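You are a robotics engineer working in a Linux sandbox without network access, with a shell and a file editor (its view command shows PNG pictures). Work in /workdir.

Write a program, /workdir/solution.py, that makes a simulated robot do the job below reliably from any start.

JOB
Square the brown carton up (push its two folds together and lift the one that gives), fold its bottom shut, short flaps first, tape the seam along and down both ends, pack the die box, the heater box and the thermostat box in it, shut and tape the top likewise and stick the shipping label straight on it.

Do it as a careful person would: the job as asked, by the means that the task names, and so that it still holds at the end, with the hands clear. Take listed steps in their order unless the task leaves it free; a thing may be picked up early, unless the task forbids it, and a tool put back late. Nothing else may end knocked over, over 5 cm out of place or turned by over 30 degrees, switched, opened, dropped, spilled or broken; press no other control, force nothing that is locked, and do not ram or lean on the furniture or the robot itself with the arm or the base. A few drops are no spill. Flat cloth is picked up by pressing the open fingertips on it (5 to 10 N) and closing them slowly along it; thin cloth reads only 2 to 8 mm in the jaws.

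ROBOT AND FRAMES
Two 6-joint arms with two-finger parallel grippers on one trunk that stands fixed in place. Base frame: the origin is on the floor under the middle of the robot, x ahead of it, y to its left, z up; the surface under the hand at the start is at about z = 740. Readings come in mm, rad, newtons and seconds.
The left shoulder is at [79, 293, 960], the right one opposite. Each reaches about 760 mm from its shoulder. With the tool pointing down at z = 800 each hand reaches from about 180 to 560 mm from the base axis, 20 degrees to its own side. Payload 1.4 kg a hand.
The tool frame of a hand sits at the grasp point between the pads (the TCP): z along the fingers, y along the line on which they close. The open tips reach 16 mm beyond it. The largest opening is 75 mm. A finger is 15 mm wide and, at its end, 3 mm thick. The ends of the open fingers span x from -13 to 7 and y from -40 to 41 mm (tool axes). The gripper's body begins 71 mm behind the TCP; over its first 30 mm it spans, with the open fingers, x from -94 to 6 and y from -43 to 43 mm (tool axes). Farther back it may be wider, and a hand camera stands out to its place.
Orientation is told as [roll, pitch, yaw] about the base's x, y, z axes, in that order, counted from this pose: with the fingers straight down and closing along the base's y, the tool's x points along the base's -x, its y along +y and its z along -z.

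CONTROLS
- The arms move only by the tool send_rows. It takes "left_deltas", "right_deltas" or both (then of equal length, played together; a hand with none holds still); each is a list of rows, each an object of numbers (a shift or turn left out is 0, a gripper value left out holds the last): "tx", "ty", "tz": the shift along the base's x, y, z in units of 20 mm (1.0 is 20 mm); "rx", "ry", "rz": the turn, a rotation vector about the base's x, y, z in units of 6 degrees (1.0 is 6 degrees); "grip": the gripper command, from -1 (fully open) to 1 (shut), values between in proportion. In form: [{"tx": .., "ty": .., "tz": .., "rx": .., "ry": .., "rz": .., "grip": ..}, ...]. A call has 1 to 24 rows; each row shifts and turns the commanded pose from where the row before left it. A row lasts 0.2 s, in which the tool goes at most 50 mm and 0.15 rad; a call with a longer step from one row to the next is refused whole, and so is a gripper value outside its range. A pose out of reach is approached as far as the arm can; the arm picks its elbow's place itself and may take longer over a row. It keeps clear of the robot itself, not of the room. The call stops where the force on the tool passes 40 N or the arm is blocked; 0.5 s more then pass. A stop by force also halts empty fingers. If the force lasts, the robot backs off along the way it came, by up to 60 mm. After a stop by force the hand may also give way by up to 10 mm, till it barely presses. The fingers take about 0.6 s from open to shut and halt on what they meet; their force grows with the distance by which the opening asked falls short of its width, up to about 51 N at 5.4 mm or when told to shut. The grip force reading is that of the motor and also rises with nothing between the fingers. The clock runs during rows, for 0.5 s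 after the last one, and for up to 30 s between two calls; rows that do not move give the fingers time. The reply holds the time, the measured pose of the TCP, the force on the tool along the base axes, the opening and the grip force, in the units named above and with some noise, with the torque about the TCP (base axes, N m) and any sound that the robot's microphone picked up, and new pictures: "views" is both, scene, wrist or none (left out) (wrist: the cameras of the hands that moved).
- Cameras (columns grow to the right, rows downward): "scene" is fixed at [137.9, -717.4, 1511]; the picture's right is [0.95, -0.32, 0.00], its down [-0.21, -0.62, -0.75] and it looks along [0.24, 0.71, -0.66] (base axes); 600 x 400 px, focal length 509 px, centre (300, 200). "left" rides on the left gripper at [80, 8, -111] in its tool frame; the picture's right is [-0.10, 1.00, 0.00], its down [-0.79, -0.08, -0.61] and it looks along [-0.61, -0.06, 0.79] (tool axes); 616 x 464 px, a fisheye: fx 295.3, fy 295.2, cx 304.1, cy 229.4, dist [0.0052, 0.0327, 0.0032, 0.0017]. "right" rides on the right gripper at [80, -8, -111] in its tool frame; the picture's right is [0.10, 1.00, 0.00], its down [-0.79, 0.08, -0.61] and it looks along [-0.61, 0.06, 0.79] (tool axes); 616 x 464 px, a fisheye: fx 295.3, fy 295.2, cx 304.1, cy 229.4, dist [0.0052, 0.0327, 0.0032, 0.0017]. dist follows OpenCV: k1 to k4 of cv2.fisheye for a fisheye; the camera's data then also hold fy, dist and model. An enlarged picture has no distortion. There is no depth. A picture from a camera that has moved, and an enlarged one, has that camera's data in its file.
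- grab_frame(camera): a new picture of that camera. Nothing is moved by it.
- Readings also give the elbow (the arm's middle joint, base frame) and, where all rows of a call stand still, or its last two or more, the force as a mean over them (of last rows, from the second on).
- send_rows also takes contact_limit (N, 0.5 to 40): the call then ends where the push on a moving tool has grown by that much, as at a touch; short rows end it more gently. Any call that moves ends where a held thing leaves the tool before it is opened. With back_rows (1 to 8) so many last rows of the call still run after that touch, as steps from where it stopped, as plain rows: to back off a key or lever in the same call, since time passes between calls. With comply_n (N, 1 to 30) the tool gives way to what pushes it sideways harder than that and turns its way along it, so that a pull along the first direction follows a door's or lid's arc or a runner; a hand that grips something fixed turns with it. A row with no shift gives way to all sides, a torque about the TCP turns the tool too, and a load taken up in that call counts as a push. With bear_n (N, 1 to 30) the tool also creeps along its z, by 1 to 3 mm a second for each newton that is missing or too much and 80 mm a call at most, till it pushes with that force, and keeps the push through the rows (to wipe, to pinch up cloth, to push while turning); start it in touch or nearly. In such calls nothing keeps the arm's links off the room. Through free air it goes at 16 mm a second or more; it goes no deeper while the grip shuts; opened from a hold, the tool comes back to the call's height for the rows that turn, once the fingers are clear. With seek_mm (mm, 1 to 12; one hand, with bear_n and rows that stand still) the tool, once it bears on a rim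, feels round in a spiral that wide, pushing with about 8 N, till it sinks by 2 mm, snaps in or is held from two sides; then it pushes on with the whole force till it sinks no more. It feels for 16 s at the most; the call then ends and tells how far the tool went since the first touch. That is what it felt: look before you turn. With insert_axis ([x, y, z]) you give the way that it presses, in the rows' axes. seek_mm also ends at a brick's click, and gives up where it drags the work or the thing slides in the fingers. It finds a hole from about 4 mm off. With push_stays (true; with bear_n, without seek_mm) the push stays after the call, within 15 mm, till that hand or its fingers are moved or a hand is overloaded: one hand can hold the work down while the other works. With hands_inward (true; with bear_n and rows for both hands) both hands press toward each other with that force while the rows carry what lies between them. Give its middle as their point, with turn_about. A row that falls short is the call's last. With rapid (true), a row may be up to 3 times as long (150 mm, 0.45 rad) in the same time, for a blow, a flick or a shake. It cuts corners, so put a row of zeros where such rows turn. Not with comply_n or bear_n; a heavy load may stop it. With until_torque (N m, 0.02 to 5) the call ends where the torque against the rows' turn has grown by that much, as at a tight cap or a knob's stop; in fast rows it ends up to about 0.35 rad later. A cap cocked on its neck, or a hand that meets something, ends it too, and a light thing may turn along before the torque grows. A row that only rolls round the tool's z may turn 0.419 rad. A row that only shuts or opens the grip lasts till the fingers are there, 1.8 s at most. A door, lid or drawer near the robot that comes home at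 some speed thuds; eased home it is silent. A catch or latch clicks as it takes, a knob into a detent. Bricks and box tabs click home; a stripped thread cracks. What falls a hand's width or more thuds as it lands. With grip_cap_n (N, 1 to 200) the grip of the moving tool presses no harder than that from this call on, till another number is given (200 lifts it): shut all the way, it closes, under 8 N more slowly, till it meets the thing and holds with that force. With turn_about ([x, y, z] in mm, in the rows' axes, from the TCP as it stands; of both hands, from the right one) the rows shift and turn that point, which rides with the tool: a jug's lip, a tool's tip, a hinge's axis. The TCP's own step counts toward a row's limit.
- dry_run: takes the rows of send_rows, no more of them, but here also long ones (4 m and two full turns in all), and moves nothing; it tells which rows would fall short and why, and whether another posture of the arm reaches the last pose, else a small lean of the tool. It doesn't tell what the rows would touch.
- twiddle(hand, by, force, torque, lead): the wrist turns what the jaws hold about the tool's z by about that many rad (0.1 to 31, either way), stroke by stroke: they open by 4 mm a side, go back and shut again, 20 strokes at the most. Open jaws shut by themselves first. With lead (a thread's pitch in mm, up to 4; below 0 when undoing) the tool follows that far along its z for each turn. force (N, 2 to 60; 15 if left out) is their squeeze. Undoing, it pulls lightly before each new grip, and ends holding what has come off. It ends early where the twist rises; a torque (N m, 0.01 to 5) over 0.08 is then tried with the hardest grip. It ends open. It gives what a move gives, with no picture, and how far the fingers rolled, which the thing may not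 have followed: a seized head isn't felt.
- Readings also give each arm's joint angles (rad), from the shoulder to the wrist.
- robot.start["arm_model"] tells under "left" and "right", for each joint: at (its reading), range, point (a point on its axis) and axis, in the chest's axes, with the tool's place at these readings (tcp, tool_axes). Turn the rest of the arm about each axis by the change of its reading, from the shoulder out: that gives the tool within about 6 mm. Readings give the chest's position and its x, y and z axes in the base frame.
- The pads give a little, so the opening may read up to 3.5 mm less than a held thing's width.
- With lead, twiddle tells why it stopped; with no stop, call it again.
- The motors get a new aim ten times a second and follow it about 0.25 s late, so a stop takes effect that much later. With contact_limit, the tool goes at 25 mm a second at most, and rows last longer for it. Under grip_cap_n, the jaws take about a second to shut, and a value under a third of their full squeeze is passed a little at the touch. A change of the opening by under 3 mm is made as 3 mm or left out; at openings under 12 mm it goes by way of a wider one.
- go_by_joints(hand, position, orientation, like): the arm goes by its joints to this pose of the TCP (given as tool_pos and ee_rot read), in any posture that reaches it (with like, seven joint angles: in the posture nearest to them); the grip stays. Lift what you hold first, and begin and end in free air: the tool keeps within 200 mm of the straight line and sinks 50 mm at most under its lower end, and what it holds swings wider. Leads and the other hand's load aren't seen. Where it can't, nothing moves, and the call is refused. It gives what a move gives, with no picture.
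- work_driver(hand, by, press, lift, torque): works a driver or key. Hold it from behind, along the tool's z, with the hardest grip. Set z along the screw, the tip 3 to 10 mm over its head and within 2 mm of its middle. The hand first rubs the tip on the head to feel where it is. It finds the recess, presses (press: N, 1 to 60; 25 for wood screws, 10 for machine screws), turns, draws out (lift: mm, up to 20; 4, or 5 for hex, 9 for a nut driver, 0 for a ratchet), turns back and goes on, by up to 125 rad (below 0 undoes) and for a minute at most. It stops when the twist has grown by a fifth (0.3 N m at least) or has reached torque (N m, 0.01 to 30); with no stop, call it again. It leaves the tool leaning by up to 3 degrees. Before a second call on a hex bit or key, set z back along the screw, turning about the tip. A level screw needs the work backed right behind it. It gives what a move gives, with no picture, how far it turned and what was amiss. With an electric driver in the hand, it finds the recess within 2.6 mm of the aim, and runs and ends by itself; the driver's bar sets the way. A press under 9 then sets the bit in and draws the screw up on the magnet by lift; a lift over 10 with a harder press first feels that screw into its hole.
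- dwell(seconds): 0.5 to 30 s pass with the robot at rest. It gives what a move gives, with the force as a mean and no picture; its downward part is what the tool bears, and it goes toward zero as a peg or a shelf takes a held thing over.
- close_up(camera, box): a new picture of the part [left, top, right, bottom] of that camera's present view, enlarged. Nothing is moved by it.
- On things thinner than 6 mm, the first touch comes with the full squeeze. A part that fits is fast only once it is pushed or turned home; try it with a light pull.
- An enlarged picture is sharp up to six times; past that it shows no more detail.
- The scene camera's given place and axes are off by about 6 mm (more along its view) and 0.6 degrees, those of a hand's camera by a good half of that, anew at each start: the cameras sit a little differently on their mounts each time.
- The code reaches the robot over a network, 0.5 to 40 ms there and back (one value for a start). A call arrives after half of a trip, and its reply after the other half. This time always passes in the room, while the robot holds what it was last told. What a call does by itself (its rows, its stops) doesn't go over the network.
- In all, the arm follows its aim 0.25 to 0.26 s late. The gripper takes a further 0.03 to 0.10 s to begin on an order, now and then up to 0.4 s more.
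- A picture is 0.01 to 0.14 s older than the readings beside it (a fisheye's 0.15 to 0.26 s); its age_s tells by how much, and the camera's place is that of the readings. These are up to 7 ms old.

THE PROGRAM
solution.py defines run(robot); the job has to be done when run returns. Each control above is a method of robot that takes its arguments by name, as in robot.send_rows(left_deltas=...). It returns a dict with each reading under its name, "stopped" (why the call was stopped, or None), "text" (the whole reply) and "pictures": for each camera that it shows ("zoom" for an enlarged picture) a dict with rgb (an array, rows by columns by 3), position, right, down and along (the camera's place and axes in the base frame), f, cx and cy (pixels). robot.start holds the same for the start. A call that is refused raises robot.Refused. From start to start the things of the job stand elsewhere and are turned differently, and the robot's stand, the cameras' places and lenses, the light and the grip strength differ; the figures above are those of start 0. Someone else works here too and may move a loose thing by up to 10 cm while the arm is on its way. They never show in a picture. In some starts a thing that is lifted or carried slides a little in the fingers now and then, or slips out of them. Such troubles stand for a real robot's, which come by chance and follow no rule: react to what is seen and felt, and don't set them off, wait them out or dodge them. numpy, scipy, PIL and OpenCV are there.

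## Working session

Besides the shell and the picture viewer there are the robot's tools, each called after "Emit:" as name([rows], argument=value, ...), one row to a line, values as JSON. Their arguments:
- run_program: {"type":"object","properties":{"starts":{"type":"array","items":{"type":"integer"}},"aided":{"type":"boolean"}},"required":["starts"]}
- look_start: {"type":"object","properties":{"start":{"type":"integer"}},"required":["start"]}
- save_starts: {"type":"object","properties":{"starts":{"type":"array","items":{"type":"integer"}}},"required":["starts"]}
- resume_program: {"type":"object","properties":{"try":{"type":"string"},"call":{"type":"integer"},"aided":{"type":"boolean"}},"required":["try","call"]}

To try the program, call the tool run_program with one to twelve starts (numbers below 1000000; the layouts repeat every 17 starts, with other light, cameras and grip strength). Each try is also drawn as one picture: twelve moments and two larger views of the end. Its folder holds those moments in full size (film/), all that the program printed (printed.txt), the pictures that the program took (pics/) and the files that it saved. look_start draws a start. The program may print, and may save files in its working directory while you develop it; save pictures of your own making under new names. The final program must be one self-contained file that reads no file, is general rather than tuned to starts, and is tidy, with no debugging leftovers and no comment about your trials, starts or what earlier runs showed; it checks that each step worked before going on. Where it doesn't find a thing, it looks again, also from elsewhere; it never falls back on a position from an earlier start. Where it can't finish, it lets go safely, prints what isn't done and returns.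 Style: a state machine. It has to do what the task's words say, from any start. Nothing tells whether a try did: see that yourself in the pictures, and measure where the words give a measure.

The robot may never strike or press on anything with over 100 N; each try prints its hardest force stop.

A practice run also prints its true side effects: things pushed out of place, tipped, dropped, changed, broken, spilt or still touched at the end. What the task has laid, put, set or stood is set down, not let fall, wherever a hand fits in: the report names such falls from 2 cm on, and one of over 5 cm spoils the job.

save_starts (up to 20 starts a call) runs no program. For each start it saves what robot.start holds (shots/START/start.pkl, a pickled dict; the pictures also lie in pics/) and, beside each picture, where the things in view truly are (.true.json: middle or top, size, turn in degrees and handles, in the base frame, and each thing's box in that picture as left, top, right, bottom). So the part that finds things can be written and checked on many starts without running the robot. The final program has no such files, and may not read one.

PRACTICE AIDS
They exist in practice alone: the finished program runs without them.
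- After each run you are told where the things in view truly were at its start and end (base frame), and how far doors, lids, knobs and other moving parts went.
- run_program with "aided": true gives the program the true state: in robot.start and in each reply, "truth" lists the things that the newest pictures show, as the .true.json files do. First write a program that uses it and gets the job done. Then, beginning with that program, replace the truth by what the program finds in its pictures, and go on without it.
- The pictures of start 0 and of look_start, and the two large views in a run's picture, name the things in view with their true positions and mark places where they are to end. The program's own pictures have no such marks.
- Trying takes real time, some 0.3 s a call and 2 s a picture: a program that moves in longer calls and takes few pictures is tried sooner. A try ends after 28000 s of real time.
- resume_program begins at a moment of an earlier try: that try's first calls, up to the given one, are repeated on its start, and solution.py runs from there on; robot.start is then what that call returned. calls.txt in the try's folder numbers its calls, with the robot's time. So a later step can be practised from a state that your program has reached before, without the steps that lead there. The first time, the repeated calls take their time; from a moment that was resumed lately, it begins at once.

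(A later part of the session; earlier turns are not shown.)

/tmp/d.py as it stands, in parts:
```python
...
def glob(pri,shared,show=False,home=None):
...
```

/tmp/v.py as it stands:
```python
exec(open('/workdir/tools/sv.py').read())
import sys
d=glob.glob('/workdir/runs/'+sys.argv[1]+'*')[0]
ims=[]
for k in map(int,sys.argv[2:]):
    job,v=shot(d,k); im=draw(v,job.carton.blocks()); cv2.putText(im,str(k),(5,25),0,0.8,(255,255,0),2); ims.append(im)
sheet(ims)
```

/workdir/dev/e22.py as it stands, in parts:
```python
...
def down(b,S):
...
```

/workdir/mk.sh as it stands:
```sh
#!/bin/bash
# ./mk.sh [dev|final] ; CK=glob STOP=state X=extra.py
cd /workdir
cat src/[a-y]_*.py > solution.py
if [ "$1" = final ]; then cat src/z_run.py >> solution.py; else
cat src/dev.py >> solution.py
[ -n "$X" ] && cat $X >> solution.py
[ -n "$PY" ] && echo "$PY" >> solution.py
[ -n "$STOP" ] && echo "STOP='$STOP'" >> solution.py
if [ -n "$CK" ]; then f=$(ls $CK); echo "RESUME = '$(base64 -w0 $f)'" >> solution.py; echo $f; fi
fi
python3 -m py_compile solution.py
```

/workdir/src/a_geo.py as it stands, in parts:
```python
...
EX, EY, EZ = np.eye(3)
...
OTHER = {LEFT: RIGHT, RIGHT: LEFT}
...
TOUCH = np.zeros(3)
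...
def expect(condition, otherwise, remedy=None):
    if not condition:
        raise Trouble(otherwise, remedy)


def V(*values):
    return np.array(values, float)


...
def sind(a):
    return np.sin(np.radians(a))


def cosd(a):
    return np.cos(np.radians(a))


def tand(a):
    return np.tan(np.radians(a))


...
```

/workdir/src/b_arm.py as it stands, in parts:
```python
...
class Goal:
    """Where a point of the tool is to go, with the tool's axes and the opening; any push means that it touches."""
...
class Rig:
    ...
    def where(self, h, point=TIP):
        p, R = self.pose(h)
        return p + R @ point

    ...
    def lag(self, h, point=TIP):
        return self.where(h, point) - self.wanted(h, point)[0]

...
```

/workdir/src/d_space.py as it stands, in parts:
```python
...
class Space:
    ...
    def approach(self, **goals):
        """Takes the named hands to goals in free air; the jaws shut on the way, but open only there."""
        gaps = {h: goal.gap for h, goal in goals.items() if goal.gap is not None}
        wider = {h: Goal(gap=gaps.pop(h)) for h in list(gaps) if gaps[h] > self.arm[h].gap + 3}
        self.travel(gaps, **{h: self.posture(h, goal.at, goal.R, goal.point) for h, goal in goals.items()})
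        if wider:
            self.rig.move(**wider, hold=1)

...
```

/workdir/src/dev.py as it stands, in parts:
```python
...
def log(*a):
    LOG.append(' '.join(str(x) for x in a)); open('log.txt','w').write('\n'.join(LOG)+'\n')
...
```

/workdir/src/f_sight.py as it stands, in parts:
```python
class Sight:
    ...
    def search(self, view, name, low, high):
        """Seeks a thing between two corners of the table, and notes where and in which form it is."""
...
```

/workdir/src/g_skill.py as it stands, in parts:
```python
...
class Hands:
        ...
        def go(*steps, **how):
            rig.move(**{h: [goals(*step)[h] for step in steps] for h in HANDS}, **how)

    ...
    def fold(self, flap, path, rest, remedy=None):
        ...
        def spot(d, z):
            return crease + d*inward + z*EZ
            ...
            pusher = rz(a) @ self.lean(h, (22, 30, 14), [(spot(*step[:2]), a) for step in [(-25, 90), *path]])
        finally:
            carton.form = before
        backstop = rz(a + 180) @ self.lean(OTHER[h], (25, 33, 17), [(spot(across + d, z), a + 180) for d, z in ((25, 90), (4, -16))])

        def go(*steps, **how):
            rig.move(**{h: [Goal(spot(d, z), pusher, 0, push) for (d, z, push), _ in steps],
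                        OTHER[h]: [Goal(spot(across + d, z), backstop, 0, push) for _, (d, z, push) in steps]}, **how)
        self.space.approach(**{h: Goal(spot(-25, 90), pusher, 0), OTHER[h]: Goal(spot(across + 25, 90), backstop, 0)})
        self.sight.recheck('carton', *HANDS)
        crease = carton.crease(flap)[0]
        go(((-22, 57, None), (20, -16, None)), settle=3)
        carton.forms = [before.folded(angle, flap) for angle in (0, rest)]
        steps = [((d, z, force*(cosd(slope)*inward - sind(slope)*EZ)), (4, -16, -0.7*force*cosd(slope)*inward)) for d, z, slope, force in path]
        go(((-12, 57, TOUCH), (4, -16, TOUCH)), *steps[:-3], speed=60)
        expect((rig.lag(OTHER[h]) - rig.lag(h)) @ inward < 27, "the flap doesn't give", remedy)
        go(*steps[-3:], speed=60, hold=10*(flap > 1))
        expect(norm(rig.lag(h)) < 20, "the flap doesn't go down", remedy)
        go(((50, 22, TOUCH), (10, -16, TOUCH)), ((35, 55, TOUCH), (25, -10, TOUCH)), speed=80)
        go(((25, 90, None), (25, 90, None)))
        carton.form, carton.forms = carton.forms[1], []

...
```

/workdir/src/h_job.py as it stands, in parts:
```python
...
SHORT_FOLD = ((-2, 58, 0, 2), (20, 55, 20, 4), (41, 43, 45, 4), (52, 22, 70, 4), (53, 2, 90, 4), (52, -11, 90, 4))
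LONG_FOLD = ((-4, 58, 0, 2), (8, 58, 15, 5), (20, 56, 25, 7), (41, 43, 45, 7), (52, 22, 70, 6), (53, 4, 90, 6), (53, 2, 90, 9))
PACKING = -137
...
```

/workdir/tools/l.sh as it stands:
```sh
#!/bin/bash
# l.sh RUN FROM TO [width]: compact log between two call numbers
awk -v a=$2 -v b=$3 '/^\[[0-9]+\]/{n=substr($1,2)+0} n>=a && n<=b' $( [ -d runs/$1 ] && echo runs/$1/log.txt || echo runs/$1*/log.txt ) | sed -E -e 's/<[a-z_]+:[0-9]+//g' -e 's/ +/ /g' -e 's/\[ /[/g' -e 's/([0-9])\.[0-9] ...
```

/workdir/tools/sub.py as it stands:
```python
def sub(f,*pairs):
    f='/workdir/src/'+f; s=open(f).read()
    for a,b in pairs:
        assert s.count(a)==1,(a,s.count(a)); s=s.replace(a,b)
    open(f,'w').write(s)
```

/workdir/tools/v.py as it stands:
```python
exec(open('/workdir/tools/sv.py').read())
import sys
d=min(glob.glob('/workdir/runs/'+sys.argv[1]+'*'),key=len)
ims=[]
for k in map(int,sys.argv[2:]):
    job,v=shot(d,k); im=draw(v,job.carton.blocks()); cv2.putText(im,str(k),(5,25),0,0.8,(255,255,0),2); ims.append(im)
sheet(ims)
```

```bash
cd /workdir && cat > /tmp/e.py <<'EOF'
exec(open('tools/sub.py').read())
sub('g_skill.py',
('''        steps = [((d, z, force*(cosd(slope)*inward - sind(slope)*EZ)), (4, -16, -0.7*force*cosd(slope)*inward)) for d, z, slope, force in path]
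        go(((-12, 57, TOUCH), (4, -16, TOUCH)), *steps[:-3], speed=60)
        expect((rig.lag(OTHER[h]) - rig.lag(h)) @ inward < 27, "the flap doesn't give", remedy)
        go(*steps[-3:], speed=60, hold=10*(flap > 1))
''','''        go(((-12, 57, TOUCH), (4, -16, TOUCH)), *map(push, path[:-3]), speed=60)
        for more in (2, 4, 6):
            if caught():
                go(push(path[-4], more), speed=60)
        expect(not caught(), "the flap doesn't give", remedy)
        go(*map(push, path[-3:]), speed=60, hold=10*(flap > 1))
'''),
('''        self.space.approach(**{h: Goal(spot(-25, 90), pusher, 0), OTHER[h]''','''
        def push(step, more=0):
            d, z, slope, force = step + V(0, 0, 0, more)
            return (d, z, force*(cosd(slope)*inward - sind(slope)*EZ)), (4, -16, -0.7*force*cosd(slope)*inward)

        def caught():
            """A long flap may catch on the edge of a short one, a third of the way down."""
            return across + 9 - (rig.where(OTHER[h]) - rig.where(h)) @ inward < tand(35)*(rig.where(h) - crease)[2]
        self.space.approach(**{h: Goal(spot(-25, 90), pusher, 0), OTHER[h]'''))
sub('h_job.py',('(20, 56, 25, 7), (41, 43, 45, 7), (52, 22, 70, 6)','(20, 56, 25, 7), (35, 49, 34, 7), (52, 22, 70, 6)'))
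EOF
python3 /tmp/e.py && CK='runs/095_start8/ck_0659_fold_long*' STOP=tape_end PY="MAXT=2; SNAP=('fold:',); SNAPCAM='left'" ./mk.sh; tools/l.sh 095_start18 14 24 | sed 's/ g0//g' | cut -c1-150;  tools/l.sh 095_start18 240 262 | cut -c1-150
```

```text
runs/095_start8/ck_0659_fold_long_flap.pkl
[14] pic#9 right C[481,-162,742]y-108t0
=== ready_gun call 14 t24
[15] pic#10 scene C[481,-162,742]y-108t0
 LOCATE tape gun x=[529 -517 7] err=?
[16] t44 grasp:1453<ready_gun | r [471 -547 827] e[5 -2 8 ] r1 F[-3 2 0] g52
[17] pic#11 right C[481,-162,742]y-108t0
 RECHECK tape gun x=[520 -521 9] err=[-7 -7 1] m0 s0 n98
[19] t46 grasp:1455<ready_gun | r [458 -550 785] e[0 0 -10 ] r0 F[1 0 -1] g52
[20] t47 grasp:1455<ready_gun | r [457 -549 788] e[-2 0 -6] r1 F[0 0 -2] g52
[21] t48 grasp:1455<ready_gun | r [459 -550 796] e[0 0 1] r0 F[3 -1 -1] g52
[22] t50 grasp:1456<ready_gun | r [466 -551 782] e[4 -1 16] r2 F[0 0 1] g52
TROUBLE the hand doesn't get down to the tape gun ['ready_gun:1675', 'move_gun:1666', 'take:1471', 'grasp:1457', 'expect:30']
=== ready_gun call 22 t50
[23] t51 back_off:1539 | l [283 269 948] e[-1 2 -1] r1 F[0 -1 -2] g75 | r [462 -550 799] e[-2 1 -2] r1 F[1 0 -1] g52
[24] pic#12 scene C[481,-162,742]y-108t0
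 LOCATE tape gun x=[529 -517 7] err=[1 -2 0]
[240] t429 tape_end:2005 | r [483 -186 928] e[-1 -1 4] r1 F[2 -1 8] g22
[241] TEXT ['heard: rip']
[241] t430 tape_end:2007 | r [476 -178 928] e[0 -1 4] r1 F[2 -1 7] g22
[242] TEXT ['heard: rip']
[242] t432 tape_end:2007 | r [470 -164 928] e[0 0 4] r1 F[3 -1 7] g22
[243] t434 tape_end:2011 | l [299 19 976] e[-1 1 2] r1 F[2 -2 2] g70
[244] TEXT ['heard: rip']
[244] t436 tape_end:2007 | r [456 -148 929] e[0 2 4] r1 F[4 -1 7] g22
[245] TEXT ['heard: rip']
[245] t437 tape_end:2007 | r [443 -132 929] e[2 2 4] r1 F[2 0 6] g22
[246] TEXT ['heard: rip']
[246] t439 tape_end:2007 | r [425 -112 929] e[1 5 4] r1 F[2 1 6] g22
[247] TEXT ['heard: rip']
[247] t441 tape_end:2007 | r [405 -94 929] e[1 5 5] r1 F[3 0 6] g22
[248] TEXT ['heard: snap']
[248] t443 tape_end:2012 | r [453 -144 1026] e[0 2 1] r0 F[-3 -1 -8] g22
[249] TEXT ['heard: thud', 'stopped in row 17 (right hand): the held thing left the tool; the commanded pose is now the measured one']
[249] t448 put:1514 | r [569 -437 999] e[0 0 0] r0 F[-1 -1 2] g0
TROUBLE the right hand was stopped: stopped in row 17 (right hand): the held thing left the tool; the commanded pose is now the measured one ['tape_en
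=== tape_end call 249 t448
[250] t450 let_go:1508 | r [570 -438 1000] e[1 -1 1] r1 F[-1 0 0] g52
[251] t452 back_off:1539 | l [262 55 1058] e[3 -6 1] r1 F[1 0 -2] g70 | r [512 -456 1081] e[7 -5 6] r3 F[0 0 -2] g52
 REALIGN {'right'}
[253] pic#57 scene C[373,-161,861]y-47t90 fb=90 kb=90 lb=90 lw=89 rb=90
 LOCATE carton x=[426 -117 -47 89 0 0 0 0] err=[0 -4 0]
[254] pic#58 scene C[373,-161,861]y-47t90 fb=90 kb=90 lb=90 lw=89 rb=90
[255] t457 make_way:728<tape_end: | r [483 -646 1176] e[-2 -4 7] r1 F[3 -3 2] g52
[256] pic#59 scene C[373,-161,861]y-47t90 fb=90 kb=90 lb=90 lw=89 rb=90
[257] t460 peek:1139 | r [494 -481 926] e[1 -1 5 ] r1 F[-1 0 -1] g52
[258] pic#60 right C[373,-161,861]y-47t90 fb=90 kb=90 lb=90 lw=89 rb=90
[259] pic#61 right C[373,-161,861]y-47t90 fb=90 kb=90 lb=90 lw=89 rb=90
[260] t464 make_way:728<locat | l [350 183 1214] e[-2 -5 0] r1 F[0 0 -1] g70 | r [390 -592 1073] e[2 0 -1] r0 F[1 0 -1] g52
[261] pic#62 scene C[373,-161,861]y-47t90 kb=90 lb=90 lw=89
 LOCATE tape gun x=[661 -374 96] err=?
TROUBLE out of reach for the right arm ['tape_end:1970', 'move_gun:1666', 'take:1471', 'grasp:1453', 'approach:697', 'posture:704']
=== tape_end call 261 t464
[262] t472 back_off:1539 | l [318 194 1234] e[-3 1 1] r1 F[0 1 -1] g70 | r [386 -589 1082] e[0 -1 0] r0 F[0 1 -2] g52
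```

Emit:
resume_program(try="095_start8", call=659, aided=true)

```text
start 8: the program ran to its end; ended at 1215 s after 70 calls; force stops 0; side effects: sc carton back top is still touched; picture: runs/096_start8/film.png
truly, at the start (base frame, mm): brown carton middle [412.0, -149.0, 742.0], turned -93.0 degrees; die box middle [450.0, 51.0, 760.0], turned 145.0 degrees; brown carton inside top [367.0, -146.0, 813.0], turned -93.0 degrees; heater box middle [411.0, 180.0, 758.0], turned 82.0 degrees; thermostat box middle [645.0, 18.0, 759.0], turned 116.0 degrees; shipping label middle [587.0, 185.0, 815.0], turned -90.0 degrees; brown carton left bottom flap middle [331.0, -114.0, 748.0], turned to 0.0 degrees (shut 90.0, open 0.0); brown carton front bottom flap middle [326.0, -144.0, 742.0], turned to 0.0 degrees (shut 90.0, open 0.0); brown carton left wall middle [413.0, -119.0, 748.0], turned to 2.0 degrees (shut 90.0, open 0.0); brown carton back bottom flap middle [318.0, -284.0, 751.0], turned to 0.0 degrees (shut 90.0, open 0.0); brown carton left top flap middle [496.0, -124.0, 748.0], turned to 0.0 degrees (shut 90.0, open 0.0); brown carton back wall middle [404.0, -289.0, 751.0], turned to 178.0 degrees (shut 90.0, open 0.0); brown carton front top flap middle [498.0, -154.0, 742.0], turned to 0.0 degrees (shut 90.0, open 0.0); brown carton back top flap middle [490.0, -293.0, 751.0], turned to 0.0 degrees (shut 90.0, open 0.0); label feeder middle [613.0, 185.0, 777.0], turned -90.0 degrees
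truly, at the end (base frame, mm): brown carton middle [384.0, -182.0, 792.0], turned 137.0 degrees; die box middle [431.0, -68.0, 767.0], turned 136.0 degrees; shipping label middle [587.0, 185.0, 815.0], turned -90.0 degrees; brown carton front top flap middle [404.0, -161.0, 864.0], turned to 53.8 degrees (shut 90.0, open 0.0); brown carton right top flap middle [385.0, -84.0, 841.0], turned to 86.5 degrees (shut 90.0, open 0.0); brown carton back top flap middle [486.0, -71.0, 878.0], turned to -10.8 degrees (shut 90.0, open 0.0); brown carton back wall middle [481.0, -76.0, 792.0], turned to 90.9 degrees (shut 90.0, open 0.0); brown carton right wall middle [359.0, -60.0, 792.0], turned to 89.1 degrees (shut 90.0, open 0.0); brown carton left top flap middle [481.0, -175.0, 841.0], turned to 87.7 degrees (shut 90.0, open 0.0); brown carton back bottom flap middle [457.0, -102.0, 742.0], turned to 90.0 degrees (shut 90.0, open 0.0); brown carton left wall middle [507.0, -199.0, 792.0], turned to 89.1 degrees (shut 90.0, open 0.0); brown carton left bottom flap middle [481.0, -175.0, 745.0], turned to 89.7 degrees (shut 90.0, open 0.0); label feeder middle [613.0, 185.0, 777.0], turned -90.0 degrees; leaflet middle [794.0, -183.0, 873.0], turned -89.0 degrees; red tape gun middle [504.0, -539.0, 769.0], turned 41.0 degrees
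truly, parts that move: brown carton left bottom flap turns from 90 (shut) to 0 (open) degrees: 0 at the start, 0 to 140.4 on the way, 89.7 at the end; brown carton front bottom flap turns from 90 (shut) to 0 (open) degrees: 0 at the start, 0 to 90.4 on the way, 90 at the end; brown carton left wall turns from 90 (shut) to 0 (open) degrees: 2 at the start, 2 to 135 on the way, 89.1 at the end; brown carton back bottom flap turns from 90 (shut) to 0 (open) degrees: 0 at the start, 0 to 90.3 on the way, 90 at the end; brown carton left top flap turns from 90 (shut) to 0 (open) degrees: 0 at the start, 0 to 138.5 on the way, 87.7 at the end; brown carton back wall turns from 90 (shut) to 0 (open) degrees: 178 at the start, 45 to 178 on the way, 90.9 at the end; brown carton front top flap turns from 90 (shut) to 0 (open) degrees: 0 at the start, -1.2 to 92.8 on the way, 53.8 at the end; brown carton back top flap turns from 90 (shut) to 0 (open) degrees: 0 at the start, -39.1 to 23 on the way, -10.8 at the end
fold long flap: the flap doesn't go down
fold long flap: the flap doesn't go down
Not done: shut the top, tape the top, stick the label on straight, put the tape gun back
calls 729 t 1216
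```

```bash
cd /workdir && tools/l.sh 096 659 695 | sed 's/ g0//g' | cut -c1-150 | head -40; python3 tools/v.py 096 $(grep -E "pic#[0-9]+ left" runs/096_start8/log.txt | sed -E 's/.*pic#([0-9]+).*/\1/' | head -6 | tr '\n' ' ')
```

```text
[660] t1100 make_way:728<shift_car | l [610 287 1136] e[-1 -1 1] r0 F[1 0 1] | r [362 -383 1232] e[-4 -2 6] r1 F[0 0 -2]
[661] pic#1 scene C[382,-174,792]y136t90 ft=49
 LOCATE carton x=[428 -124 -45 91 0 0 0 0] err=?
[662] t1104 fold:1435 | l [497 -54 935] e[1 0 1] r0 F[1 -1 2] | r [358 -193 929] e[-2 1 -4] r1 F[0 -1 2]
[663] pic#2 left C[382,-174,792]y136t90 fb=90 ft=49 kb=90 lb=90 lt=87 lw=89 rt=86
[664] pic#3 left C[382,-174,792]y136t90 fb=90 ft=49 kb=90 lb=90 lt=87 lw=89 rt=86
[665] pic#4 right C[382,-174,792]y136t90 fb=90 ft=49 kb=90 lb=90 lt=87 lw=89 rt=86
 RECHECK carton x=[429 -124 -46 91 0 0 0 0] err=[-2 -2 -1] m0 s0 n268
[667] t1107 fold:1438 | r [366 -190 826] e[1 0 -1] r0 F[0 0 -1]
[668] pic#5 left C[382,-174,792]y136t90 fb=90 ft=49 kb=90 lb=90 lt=87 lw=89 rt=86
[668] t1107 fold:1438 | l [495 -57 900] e[0 0 0] r0 F[1 0 2] | r [366 -190 826] e[1 0 -1] r0 F[0 0 -1]
[669] pic#6 left C[382,-174,792]y136t90 fb=90 ft=49 kb=90 lb=90 lt=87 lw=89 rt=86
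[670] t1109 fold:1440 | l [460 -87 887] e[5 10 -5] r2 F[6 5 5] | r [379 -177 829] e[2 2 2] r1 F[-5 -3 0]
[671] pic#7 left C[382,-175,792]y136t90 fb=90 ft=49 kb=90 kt=23 lb=90 lt=87 lw=89 rt=86
[672] t1114 fold:1445 | l [474 -91 854] e[31 19 8] r7 F[2 6 16] | r [371 -181 826] e[-5 -1 -1 ] r2 F[-3 -1 0]
[673] pic#8 left C[374,-176,792]y132t90 fb=90 ft=49 kb=90 kt=15 lb=90 lt=87 lw=89 rt=86
TROUBLE the flap doesn't go down ['fold_long_flap:1966', 'fold:1446', 'expect:30']
=== crease_short_flaps call 673 t1114
[674] t1116 back_off:1549 | l [460 -55 941] e[0 1 -5] r1 F[0 0 -2] | r [331 -197 918] e[0 2 2 ] r0 F[0 0 -2]
[675] pic#9 scene C[374,-176,792]y132t90 fb=90 ft=49 kb=90 kt=10 lb=90 lt=87 lw=89 rt=86
 LOCATE carton x=[423 -130 -48 91 0 0 0 0] err=[-3 -2 0]
[676] t1121 clamp:1295 | l [337 -32 899] e[0 0 0] r1 F[2 -2 0]
[677] t1125 clamp:1295 | r [512 -228 904] e[2 -1 3] r1 F[-5 1 0]
[678] pic#10 left C[374,-176,792]y132t90 fb=90 ft=49 kb=90 kt=10 lb=90 lt=87 lw=89 rt=86
[679] pic#11 right C[374,-176,792]y132t90 fb=90 ft=49 kb=90 kt=10 lb=90 lt=87 lw=89 rt=86
 RECHECK carton x=[423 -132 -48 92 0 0 0 0] err=[-3 -5 0] m0 s0 n208
[680] t1127 clamp:1297 | l [339 -37 809] e[-1 0 -1] r1 F[1 0 2] | r [505 -223 810] e[0 -1 0] r1 F[0 0 1]
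[681] t1128 clamp:1305 | l [354 -50 812] e[0 2 2 ] r0 F[-2 0 -1] | r [488 -210 798] e[-4 -3 -11] r1 F[0 -1 -1]
[682] t1132 clamp:1312 | l [417 -25 817] e[2 -4 2] r1 F[-3 6 -2] | r [412 -227 814] e[-2 2 0] r2 F[2 -6 -3]
[683] t1133 clamp:1312 | l [418 -26 817] e[2 -4 3 ] r1 F[-3 7 -1] | r [413 -227 814] e[-2 2 0] r1 F[4 -7 -3]
[684] t1134 clamp:1312 | l [417 -24 812] e[1 -2 2] r1 F[-1 1 2] | r [416 -231 811] e[1 -2 0] r1 F[0 0 1]
[685] t1135 clamp:1314 | l [412 -3 808] e[-3 -1 -4] r1 F[3 -2 0] | r [415 -247 814] e[0 2 1] r0 F[-2 1 1]
[686] t1137 clamp:1315 | l [412 3 899] e[-2 -2 -1] r1 F[-1 -1 -2] | r [415 -254 895] e[0 1 -5 ] r1 F[0 1 -2]
[687] pic#12 scene C[349,-129,792]y92t90 fb=90 ft=49 kb=90 kt=10 lb=90 lt=87 lw=89 rt=86
 LOCATE carton x=[417 -128 -89 91 0 0 0 0] err=[-4 -2 0]
[688] t1140 crease_short_flaps:1952 | l [415 -57 930] e[0 0 1 ] r0 F[2 -2 1]
[689] t1142 crease_short_flaps:1952 | r [417 -198 930] e[0 1 0] r0 F[-4 0 -1]
[690] pic#13 left C[349,-129,792]y92t90 fb=90 ft=49 kb=90 kt=10 lb=90 lt=87 lw=89 rt=86
[691] pic#14 right C[349,-129,792]y92t90 fb=90 ft=49 kb=90 kt=10 lb=90 lt=87 lw=89 rt=86
 RECHECK carton x=[415 -130 -90 91 0 0 0 0] err=[-5 -3 -1] m0 s0 n191
```

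View /tmp/m.png

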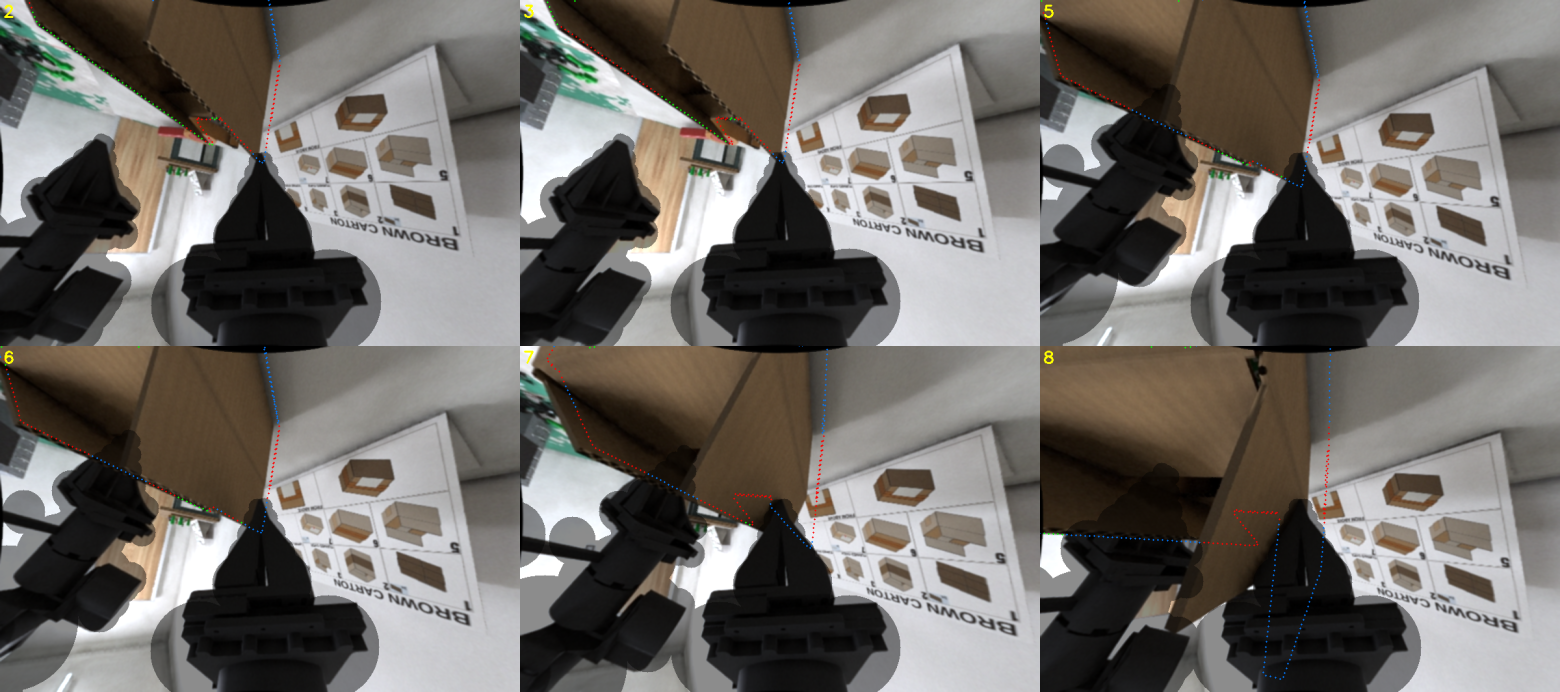

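```bash
cd /workdir && cat > /tmp/fs.py <<'EOF'
import glob,re,sys,numpy as np
for d in sorted(glob.glob('runs/09[35]_start*')+glob.glob('runs/089_start*')):
    L=open(d+'/log.txt').read().split('\n'); out=[]; st=None
    for i,l in enumerate(L):
        if l.startswith('==='): st=l.split()[1]; n=0
        if st=='fold_long_flap' and 'RECHECK carton' in l: x=[float(v) for v in re.search(r'x=\[([^\]]*)\]',l).group(1).split()]
        if st=='fold_long_flap' and ' fold:' in l and '| l' in l and '| r' in l:
            P=[np.array([float(v) for v in m.split()]) for m in re.findall(r'\| [lr] \[([^\]]*)\]',l)]
            F=[np.array([float(v) for v in m.split()]) for m in re.findall(r'F\[([^\]]*)\]',l)]
            top=min(P[0][2],P[1][2])<860; zc=844 if top else 913
            k=int(P[1][2]>P[0][2]); z=P[k][2]-zc; inw=np.array([-np.sin(np.radians(x[2])),np.cos(np.radians(x[2])),0]); dd=153-abs((P[0]-P[1])@inw)
            if dd>10 and 20<z<60 and min(P[0][2],P[1][2])<zc-5 and np.hypot(*F[k][:2])>3.5: out.append(f"{'lr'[k]}{'T' if top else 'B'} d{dd:.0f} z{z:.0f} a{np.degrees(np.arctan2(dd,z)):.0f} F{abs(F[k]@inw):.0f}/{F[k][2]:.0f}")
    print(d[5:],' | '.join(out))
EOF
python3 /tmp/fs.py
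```

```text
089_start15 rB d46 z35 a53 F6/3 | lB d46 z39 a50 F7/5 | rT d48 z40 a50 F8/3 | lT d41 z40 a45 F6/4
089_start16 
089_start6 rB d47 z36 a53 F7/2 | lB d33 z48 a35 F6/6 | rT d45 z42 a47 F8/4 | lT d41 z37 a48 F7/5
089_start9 
093_start15 rB d46 z37 a51 F6/4 | lB d45 z42 a47 F6/5 | rT d46 z42 a48 F6/3 | lT d38 z38 a45 F8/6
093_start16 rB d50 z40 a52 F6/3 | lB d49 z41 a50 F5/5 | rT d51 z41 a51 F8/4 | lT d46 z39 a50 F6/4
093_start2 rB d48 z38 a52 F6/2 | lB d28 z48 a31 F7/6 | rT d46 z38 a51 F6/4 | lT d41 z41 a45 F6/4
093_start9 rB d49 z40 a51 F7/3 | lB d46 z39 a50 F5/5 | rT d49 z41 a50 F6/5 | lT d44 z36 a50 F6/7
095_start12 rB d46 z38 a51 F6/3 | lB d34 z47 a36 F7/5 | rT d46 z40 a49 F6/3 | lT d38 z43 a41 F6/6
095_start18 rB d49 z39 a51 F7/3 | lB d35 z47 a36 F7/5
095_start7 rB d52 z41 a52 F6/2 | lB d44 z39 a49 F7/4 | rT d50 z40 a51 F6/5 | lT d41 z35 a50 F6/5
095_start8 rB d54 z43 a51 F7/2 | lB d27 z45 a31 F8/6 | lB d20 z21 a44 F5/18 | lB d56 z37 a57 F6/4 | rT d56 z42 a53 F7/4 | lT d26 z36 a36 F9/6 | lT d26 z37 a35 F9/7 | lT d38 z44 a41 F7/7 | lT d32 z40 a39 F8/7
```

```bash
cd /workdir && cat > /tmp/e.py <<'EOF'
exec(open('tools/sub.py').read())
sub('g_skill.py',('@ inward < tand(35)*(rig.where(h) - crease)[2]','@ inward < tand(44)*(rig.where(h) - crease)[2]'))
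sub('h_job.py',('(20, 56, 25, 7), (35, 49, 34, 7), (52, 22, 70, 6)','(20, 57, 22, 7), (38, 49, 34, 8), (52, 22, 70, 6)'))
EOF
python3 /tmp/e.py && CK='runs/095_start8/ck_0659_fold_long*' STOP=tape_end PY="MAXT=1; SNAP=('fold:',); SNAPCAM='left'" ./mk.sh; python3 tools/v.py 095_start18 10 11 12 57 59 60 61 62 | tail -1
```

```text
runs/095_start8/ck_0659_fold_long_flap.pkl
```

Emit:
resume_program(try="095_start8", call=659, aided=true)

```text
start 8: the program ran to its end; ended at 1119 s after 22 calls; force stops 0; side effects: none; picture: runs/097_start8/film.png
truly, at the start (base frame, mm): brown carton middle [412.0, -149.0, 742.0], turned -93.0 degrees; die box middle [450.0, 51.0, 760.0], turned 145.0 degrees; brown carton inside top [367.0, -146.0, 813.0], turned -93.0 degrees; heater box middle [411.0, 180.0, 758.0], turned 82.0 degrees; thermostat box middle [645.0, 18.0, 759.0], turned 116.0 degrees; shipping label middle [587.0, 185.0, 815.0], turned -90.0 degrees; brown carton left bottom flap middle [331.0, -114.0, 748.0], turned to 0.0 degrees (shut 90.0, open 0.0); brown carton front bottom flap middle [326.0, -144.0, 742.0], turned to 0.0 degrees (shut 90.0, open 0.0); brown carton left wall middle [413.0, -119.0, 748.0], turned to 2.0 degrees (shut 90.0, open 0.0); brown carton back bottom flap middle [318.0, -284.0, 751.0], turned to 0.0 degrees (shut 90.0, open 0.0); brown carton left top flap middle [496.0, -124.0, 748.0], turned to 0.0 degrees (shut 90.0, open 0.0); brown carton back wall middle [404.0, -289.0, 751.0], turned to 178.0 degrees (shut 90.0, open 0.0); brown carton front top flap middle [498.0, -154.0, 742.0], turned to 0.0 degrees (shut 90.0, open 0.0); brown carton back top flap middle [490.0, -293.0, 751.0],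 turned to 0.0 degrees (shut 90.0, open 0.0); label feeder middle [613.0, 185.0, 777.0], turned -90.0 degrees
truly, at the end (base frame, mm): brown carton middle [382.0, -175.0, 792.0], turned 136.0 degrees; die box middle [430.0, -62.0, 767.0], turned 134.0 degrees; shipping label middle [587.0, 185.0, 815.0], turned -90.0 degrees; brown carton back top flap middle [462.0, -90.0, 866.0], turned to 49.8 degrees (shut 90.0, open 0.0); brown carton front top flap middle [401.0, -155.0, 866.0], turned to 49.0 degrees (shut 90.0, open 0.0); brown carton right top flap middle [384.0, -76.0, 841.0], turned to 87.4 degrees (shut 90.0, open 0.0); brown carton left top flap middle [478.0, -169.0, 841.0], turned to 87.4 degrees (shut 90.0, open 0.0); brown carton back wall middle [481.0, -71.0, 792.0], turned to 90.9 degrees (shut 90.0, open 0.0); brown carton right wall middle [358.0, -51.0, 792.0], turned to 89.1 degrees (shut 90.0, open 0.0); brown carton left wall middle [504.0, -194.0, 792.0], turned to 89.1 degrees (shut 90.0, open 0.0); brown carton back bottom flap middle [456.0, -96.0, 742.0], turned to 90.0 degrees (shut 90.0, open 0.0); brown carton left bottom flap middle [478.0, -169.0, 745.0], turned to 89.7 degrees (shut 90.0, open 0.0); label feeder middle [613.0, 185.0, 777.0], turned -90.0 degrees; leaflet middle [794.0, -183.0, 873.0], turned -89.0 degrees; red tape gun middle [504.0, -539.0, 769.0], turned 41.0 degrees
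truly, parts that move: brown carton left bottom flap turns from 90 (shut) to 0 (open) degrees: 0 at the start, 0 to 89.7 on the way, 89.7 at the end; brown carton front bottom flap turns from 90 (shut) to 0 (open) degrees: 0 at the start, 0 to 0 on the way, 0 at the end; brown carton left wall turns from 90 (shut) to 0 (open) degrees: 2 at the start, 2 to 89.1 on the way, 89.1 at the end; brown carton back bottom flap turns from 90 (shut) to 0 (open) degrees: 0 at the start, 0 to 90 on the way, 90 at the end; brown carton left top flap turns from 90 (shut) to 0 (open) degrees: 0 at the start, 0 to 90 on the way, 87.4 at the end; brown carton back wall turns from 90 (shut) to 0 (open) degrees: 178 at the start, 90.9 to 178 on the way, 90.9 at the end; brown carton front top flap turns from 90 (shut) to 0 (open) degrees: 0 at the start, 0 to 49.2 on the way, 49 at the end; brown carton back top flap turns from 90 (shut) to 0 (open) degrees: 0 at the start, -0.6 to 90.3 on the way, 49.8 at the end
Not done: tape the top, stick the label on straight, put the tape gun back
calls 681 t 1119
```

View /tmp/m.png

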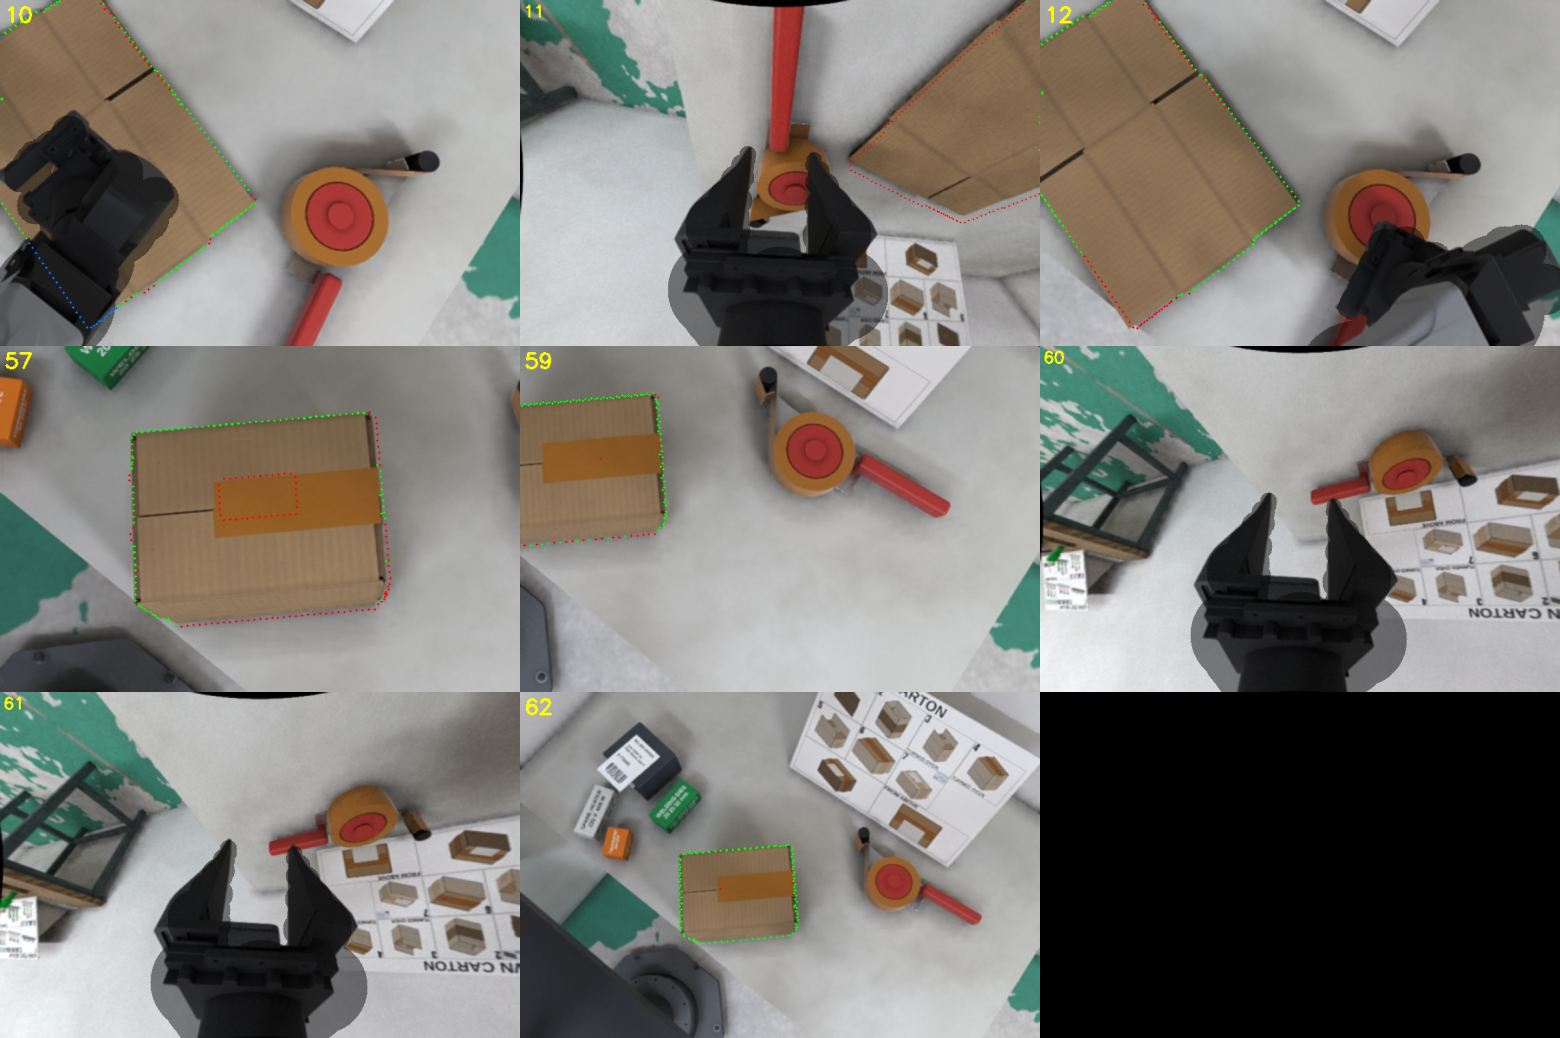

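```bash
cd /workdir && tools/l.sh 097 668 681 | grep -E "fold:|kt=" | sed 's/ g0//g' | cut -c1-140 | head -9; tools/l.sh 095_start18 205 226 | grep -v "pic#" | sed 's/ g0//g' | cut -c1-170; grep -h -B1 -A1 "held thing left" runs/0[6-9]*/log.txt | grep -E "^\[[0-9]+\] t" | sed -E 's/ +/ /g; s/([0-9])\.[0-9]+/\1/g; s/\. / /g; s/\.\]/]/g' | cut -c1-140 | head -14; grep -l "held thing left\|slipped out" runs/0*/log.txt | tr '\n' ' '
```

```text
[669] t1108 fold:1438 | r [365 -191 826] e[0 0 0] r0 F[2 0 -1]
[670] t1108 fold:1438 | l [497 -57 900] e[2 0 0] r0 F[0 0 3] | r [365 -191 826] e[0 0 0] r0 F[2 0 -1]
[672] t1110 fold:1440 | l [456 -91 884] e[2 8 -7] r2 F[7 4 4] | r [378 -176 829] e[2 2 2] r0 F[-6 -4 0]
[673] pic#8 left C[382,-174,792]y136t90 ft=49 kb=90 kt=32 lb=90 lt=87 lw=89 rt=86
[674] t1111 fold:1443 | l [454 -92 884] e[1 8 -8] r2 F[7 5 2] | r [379 -176 830] e[2 3 2] r0 F[-6 -4 2]
[675] pic#9 left C[382,-175,792]y136t90 ft=49 kb=90 kt=33 lb=90 lt=87 lw=89 rt=86
[676] t1116 fold:1445 | l [442 -101 847] e[0 9 2 ] r2 F[-3 6 16] | r [378 -179 828] e[1 0 1] r1 F[0 0 0]
[677] pic#10 left C[382,-174,792]y136t90 ft=49 kb=90 kt=90 lb=90 lt=90 lw=89 rt=90
[678] t1118 fold:1447 | l [454 -96 890] e[0 1 -8] r1 F[-1 -1 -1] | r [360 -194 832] e[-2 0 0] r0 F[3 1 -2]
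[205] t381 fold:1438 | l [461 -84 1005] e[0 0 3] r0 F[-1 1 -2] | r [352 -181 1007] e[0 0 4] r2 F[-1 0 -1]
=== tape_end call 205 t381
 LOCATE carton x=[425 -116 -47 89 0 0 0 0] err=[-1 -3 0]
 LOCATE tape gun x=[484 -529 39] err=?
[208] t386 grasp:1453 | r [421 -608 817] e[-4 -7 7 ] r1 F[-2 5 0]
[209] t388 grasp:1453 | r [427 -599 806] e[2 2 -3] r0 F[1 0 0] g52
 RECHECK tape gun x=[484 -530 39] err=[1 -4 0] m0 s0 n125
[212] t390 grasp:1455 | r [436 -595 788] e[0 0 -1] r0 F[0 2 2] g52
[213] t391 grasp:1455 | r [435 -594 789] e[0 0 -1] r0 F[0 0 0] g52
[214] t392 grasp:1456 | r [447 -585 768] e[0 -1 3] r0 F[-2 0 3] g52
[215] t394 grasp:1458 | r [455 -580 754] e[0 -1 2] r1 F[-3 -1 5] g22
[216] t396 take:1472 | r [442 -578 776] e[-5 6 -17] r3 F[0 0 -6] g22
[217] t397 tape_end:1984 | l [388 -75 989] e[0 1 0] r1 F[-1 0 -2]
[219] t404 tape_end:1984 | r [516 -197 1161] e[-9 3 -4] r2 F[-1 0 -6] g22
[220] t405 tape_end:1984 | l [388 -74 990] e[0 2 0] r1 F[0 1 -2] g70
 RECHECK carton x=[427 -118 -47 89 0 0 0 0] err=[0 -5 0] m0 s0 n241
 HOLD tape gun [1 0 1][0 1 0] m0 s0 n31 true y-58 t88 | [1 -4 5] y-52 t89 | [2 -4 4] y-60 t87
[225] t409 tape_end:1988 | l [389 -79 962] e[0 0 -2] r0 F[1 -1 1] g70 | r [525 -219 851] e[2 0 1] r0 F[4 0 -3] g22
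[226] t410 tape_end:1988 | l [387 -76 963] e[-1 2 -1] r1 F[-1 3 -2] g70 | r [523 -219 850] e[0 1 0] r0 F[2 0 -4] g22
[373] t609 take:1377<move_box:1620<pack:1822 | l [241 241 754] e[-1 -0 -1] r0 F[-1 0 6] g49
[374] t610 take:1388<move_box:1620<pack:1822 | l [246 240 797] e[0 0 0] r0 F[ 0 0 -4] g46
[204] t362 tape_end:1889 | l [369 -83 991] e[-1 -2 2] r1 F[-0 1 -2] g70
[206] t369 tape_end:1889 | r [ 497 -208 1184] e[0 0 0] r0 F[-0 0 -2] g0
[497] t809 take:1438<pack:1972 | l [413 347 803] e[2 0 2] r1 F[-1 0 -3] g46
[498] t812 pack:1982 | l [490 158 939] e[0 0 0] r0 F[ 0 0 -2] g32
[74] t126 take:1441<move_box:1694<make_room:1725 | l [298 97 801] e[-0 0 0] r0 F[ 0 -1 -4] g51
[75] t128 put:1483<move_box:1695<make_room:1725 | l [296 104 873] e[0 0 0] r0 F[-0 1 1] g35
[396] t644 take:1442<pack:1979 | l [417 351 815] e[-0 0 -1] r1 F[ 0 0 -5] g52
[397] t646 pack:1989 | l [552 277 967] e[0 0 0] r0 F[-1 1 -1] g40
[468] t746 take:1442<pack:1979 | l [374 354 813] e[3 0 1] r0 F[-1 -0 -4] g46
[469] t749 pack:1989 | l [ 514 233 1000] e[0 0 0] r0 F[ 0 0 -0] g16
[248] t443 tape_end:2012 | r [ 453 -144 1026] e[-0 2 1] r0 F[-3 -1 -8] g22
[249] t448 put:1514<tape_end:2013 | r [ 569 -437 999] e[0 0 0] r0 F[-1 -1 2] g0
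runs/072_start7/log.txt runs/083_start12/log.txt runs/083_start6/log.txt runs/084_start5/log.txt runs/085_start15/log.txt runs/095_start18/log.txt 
```

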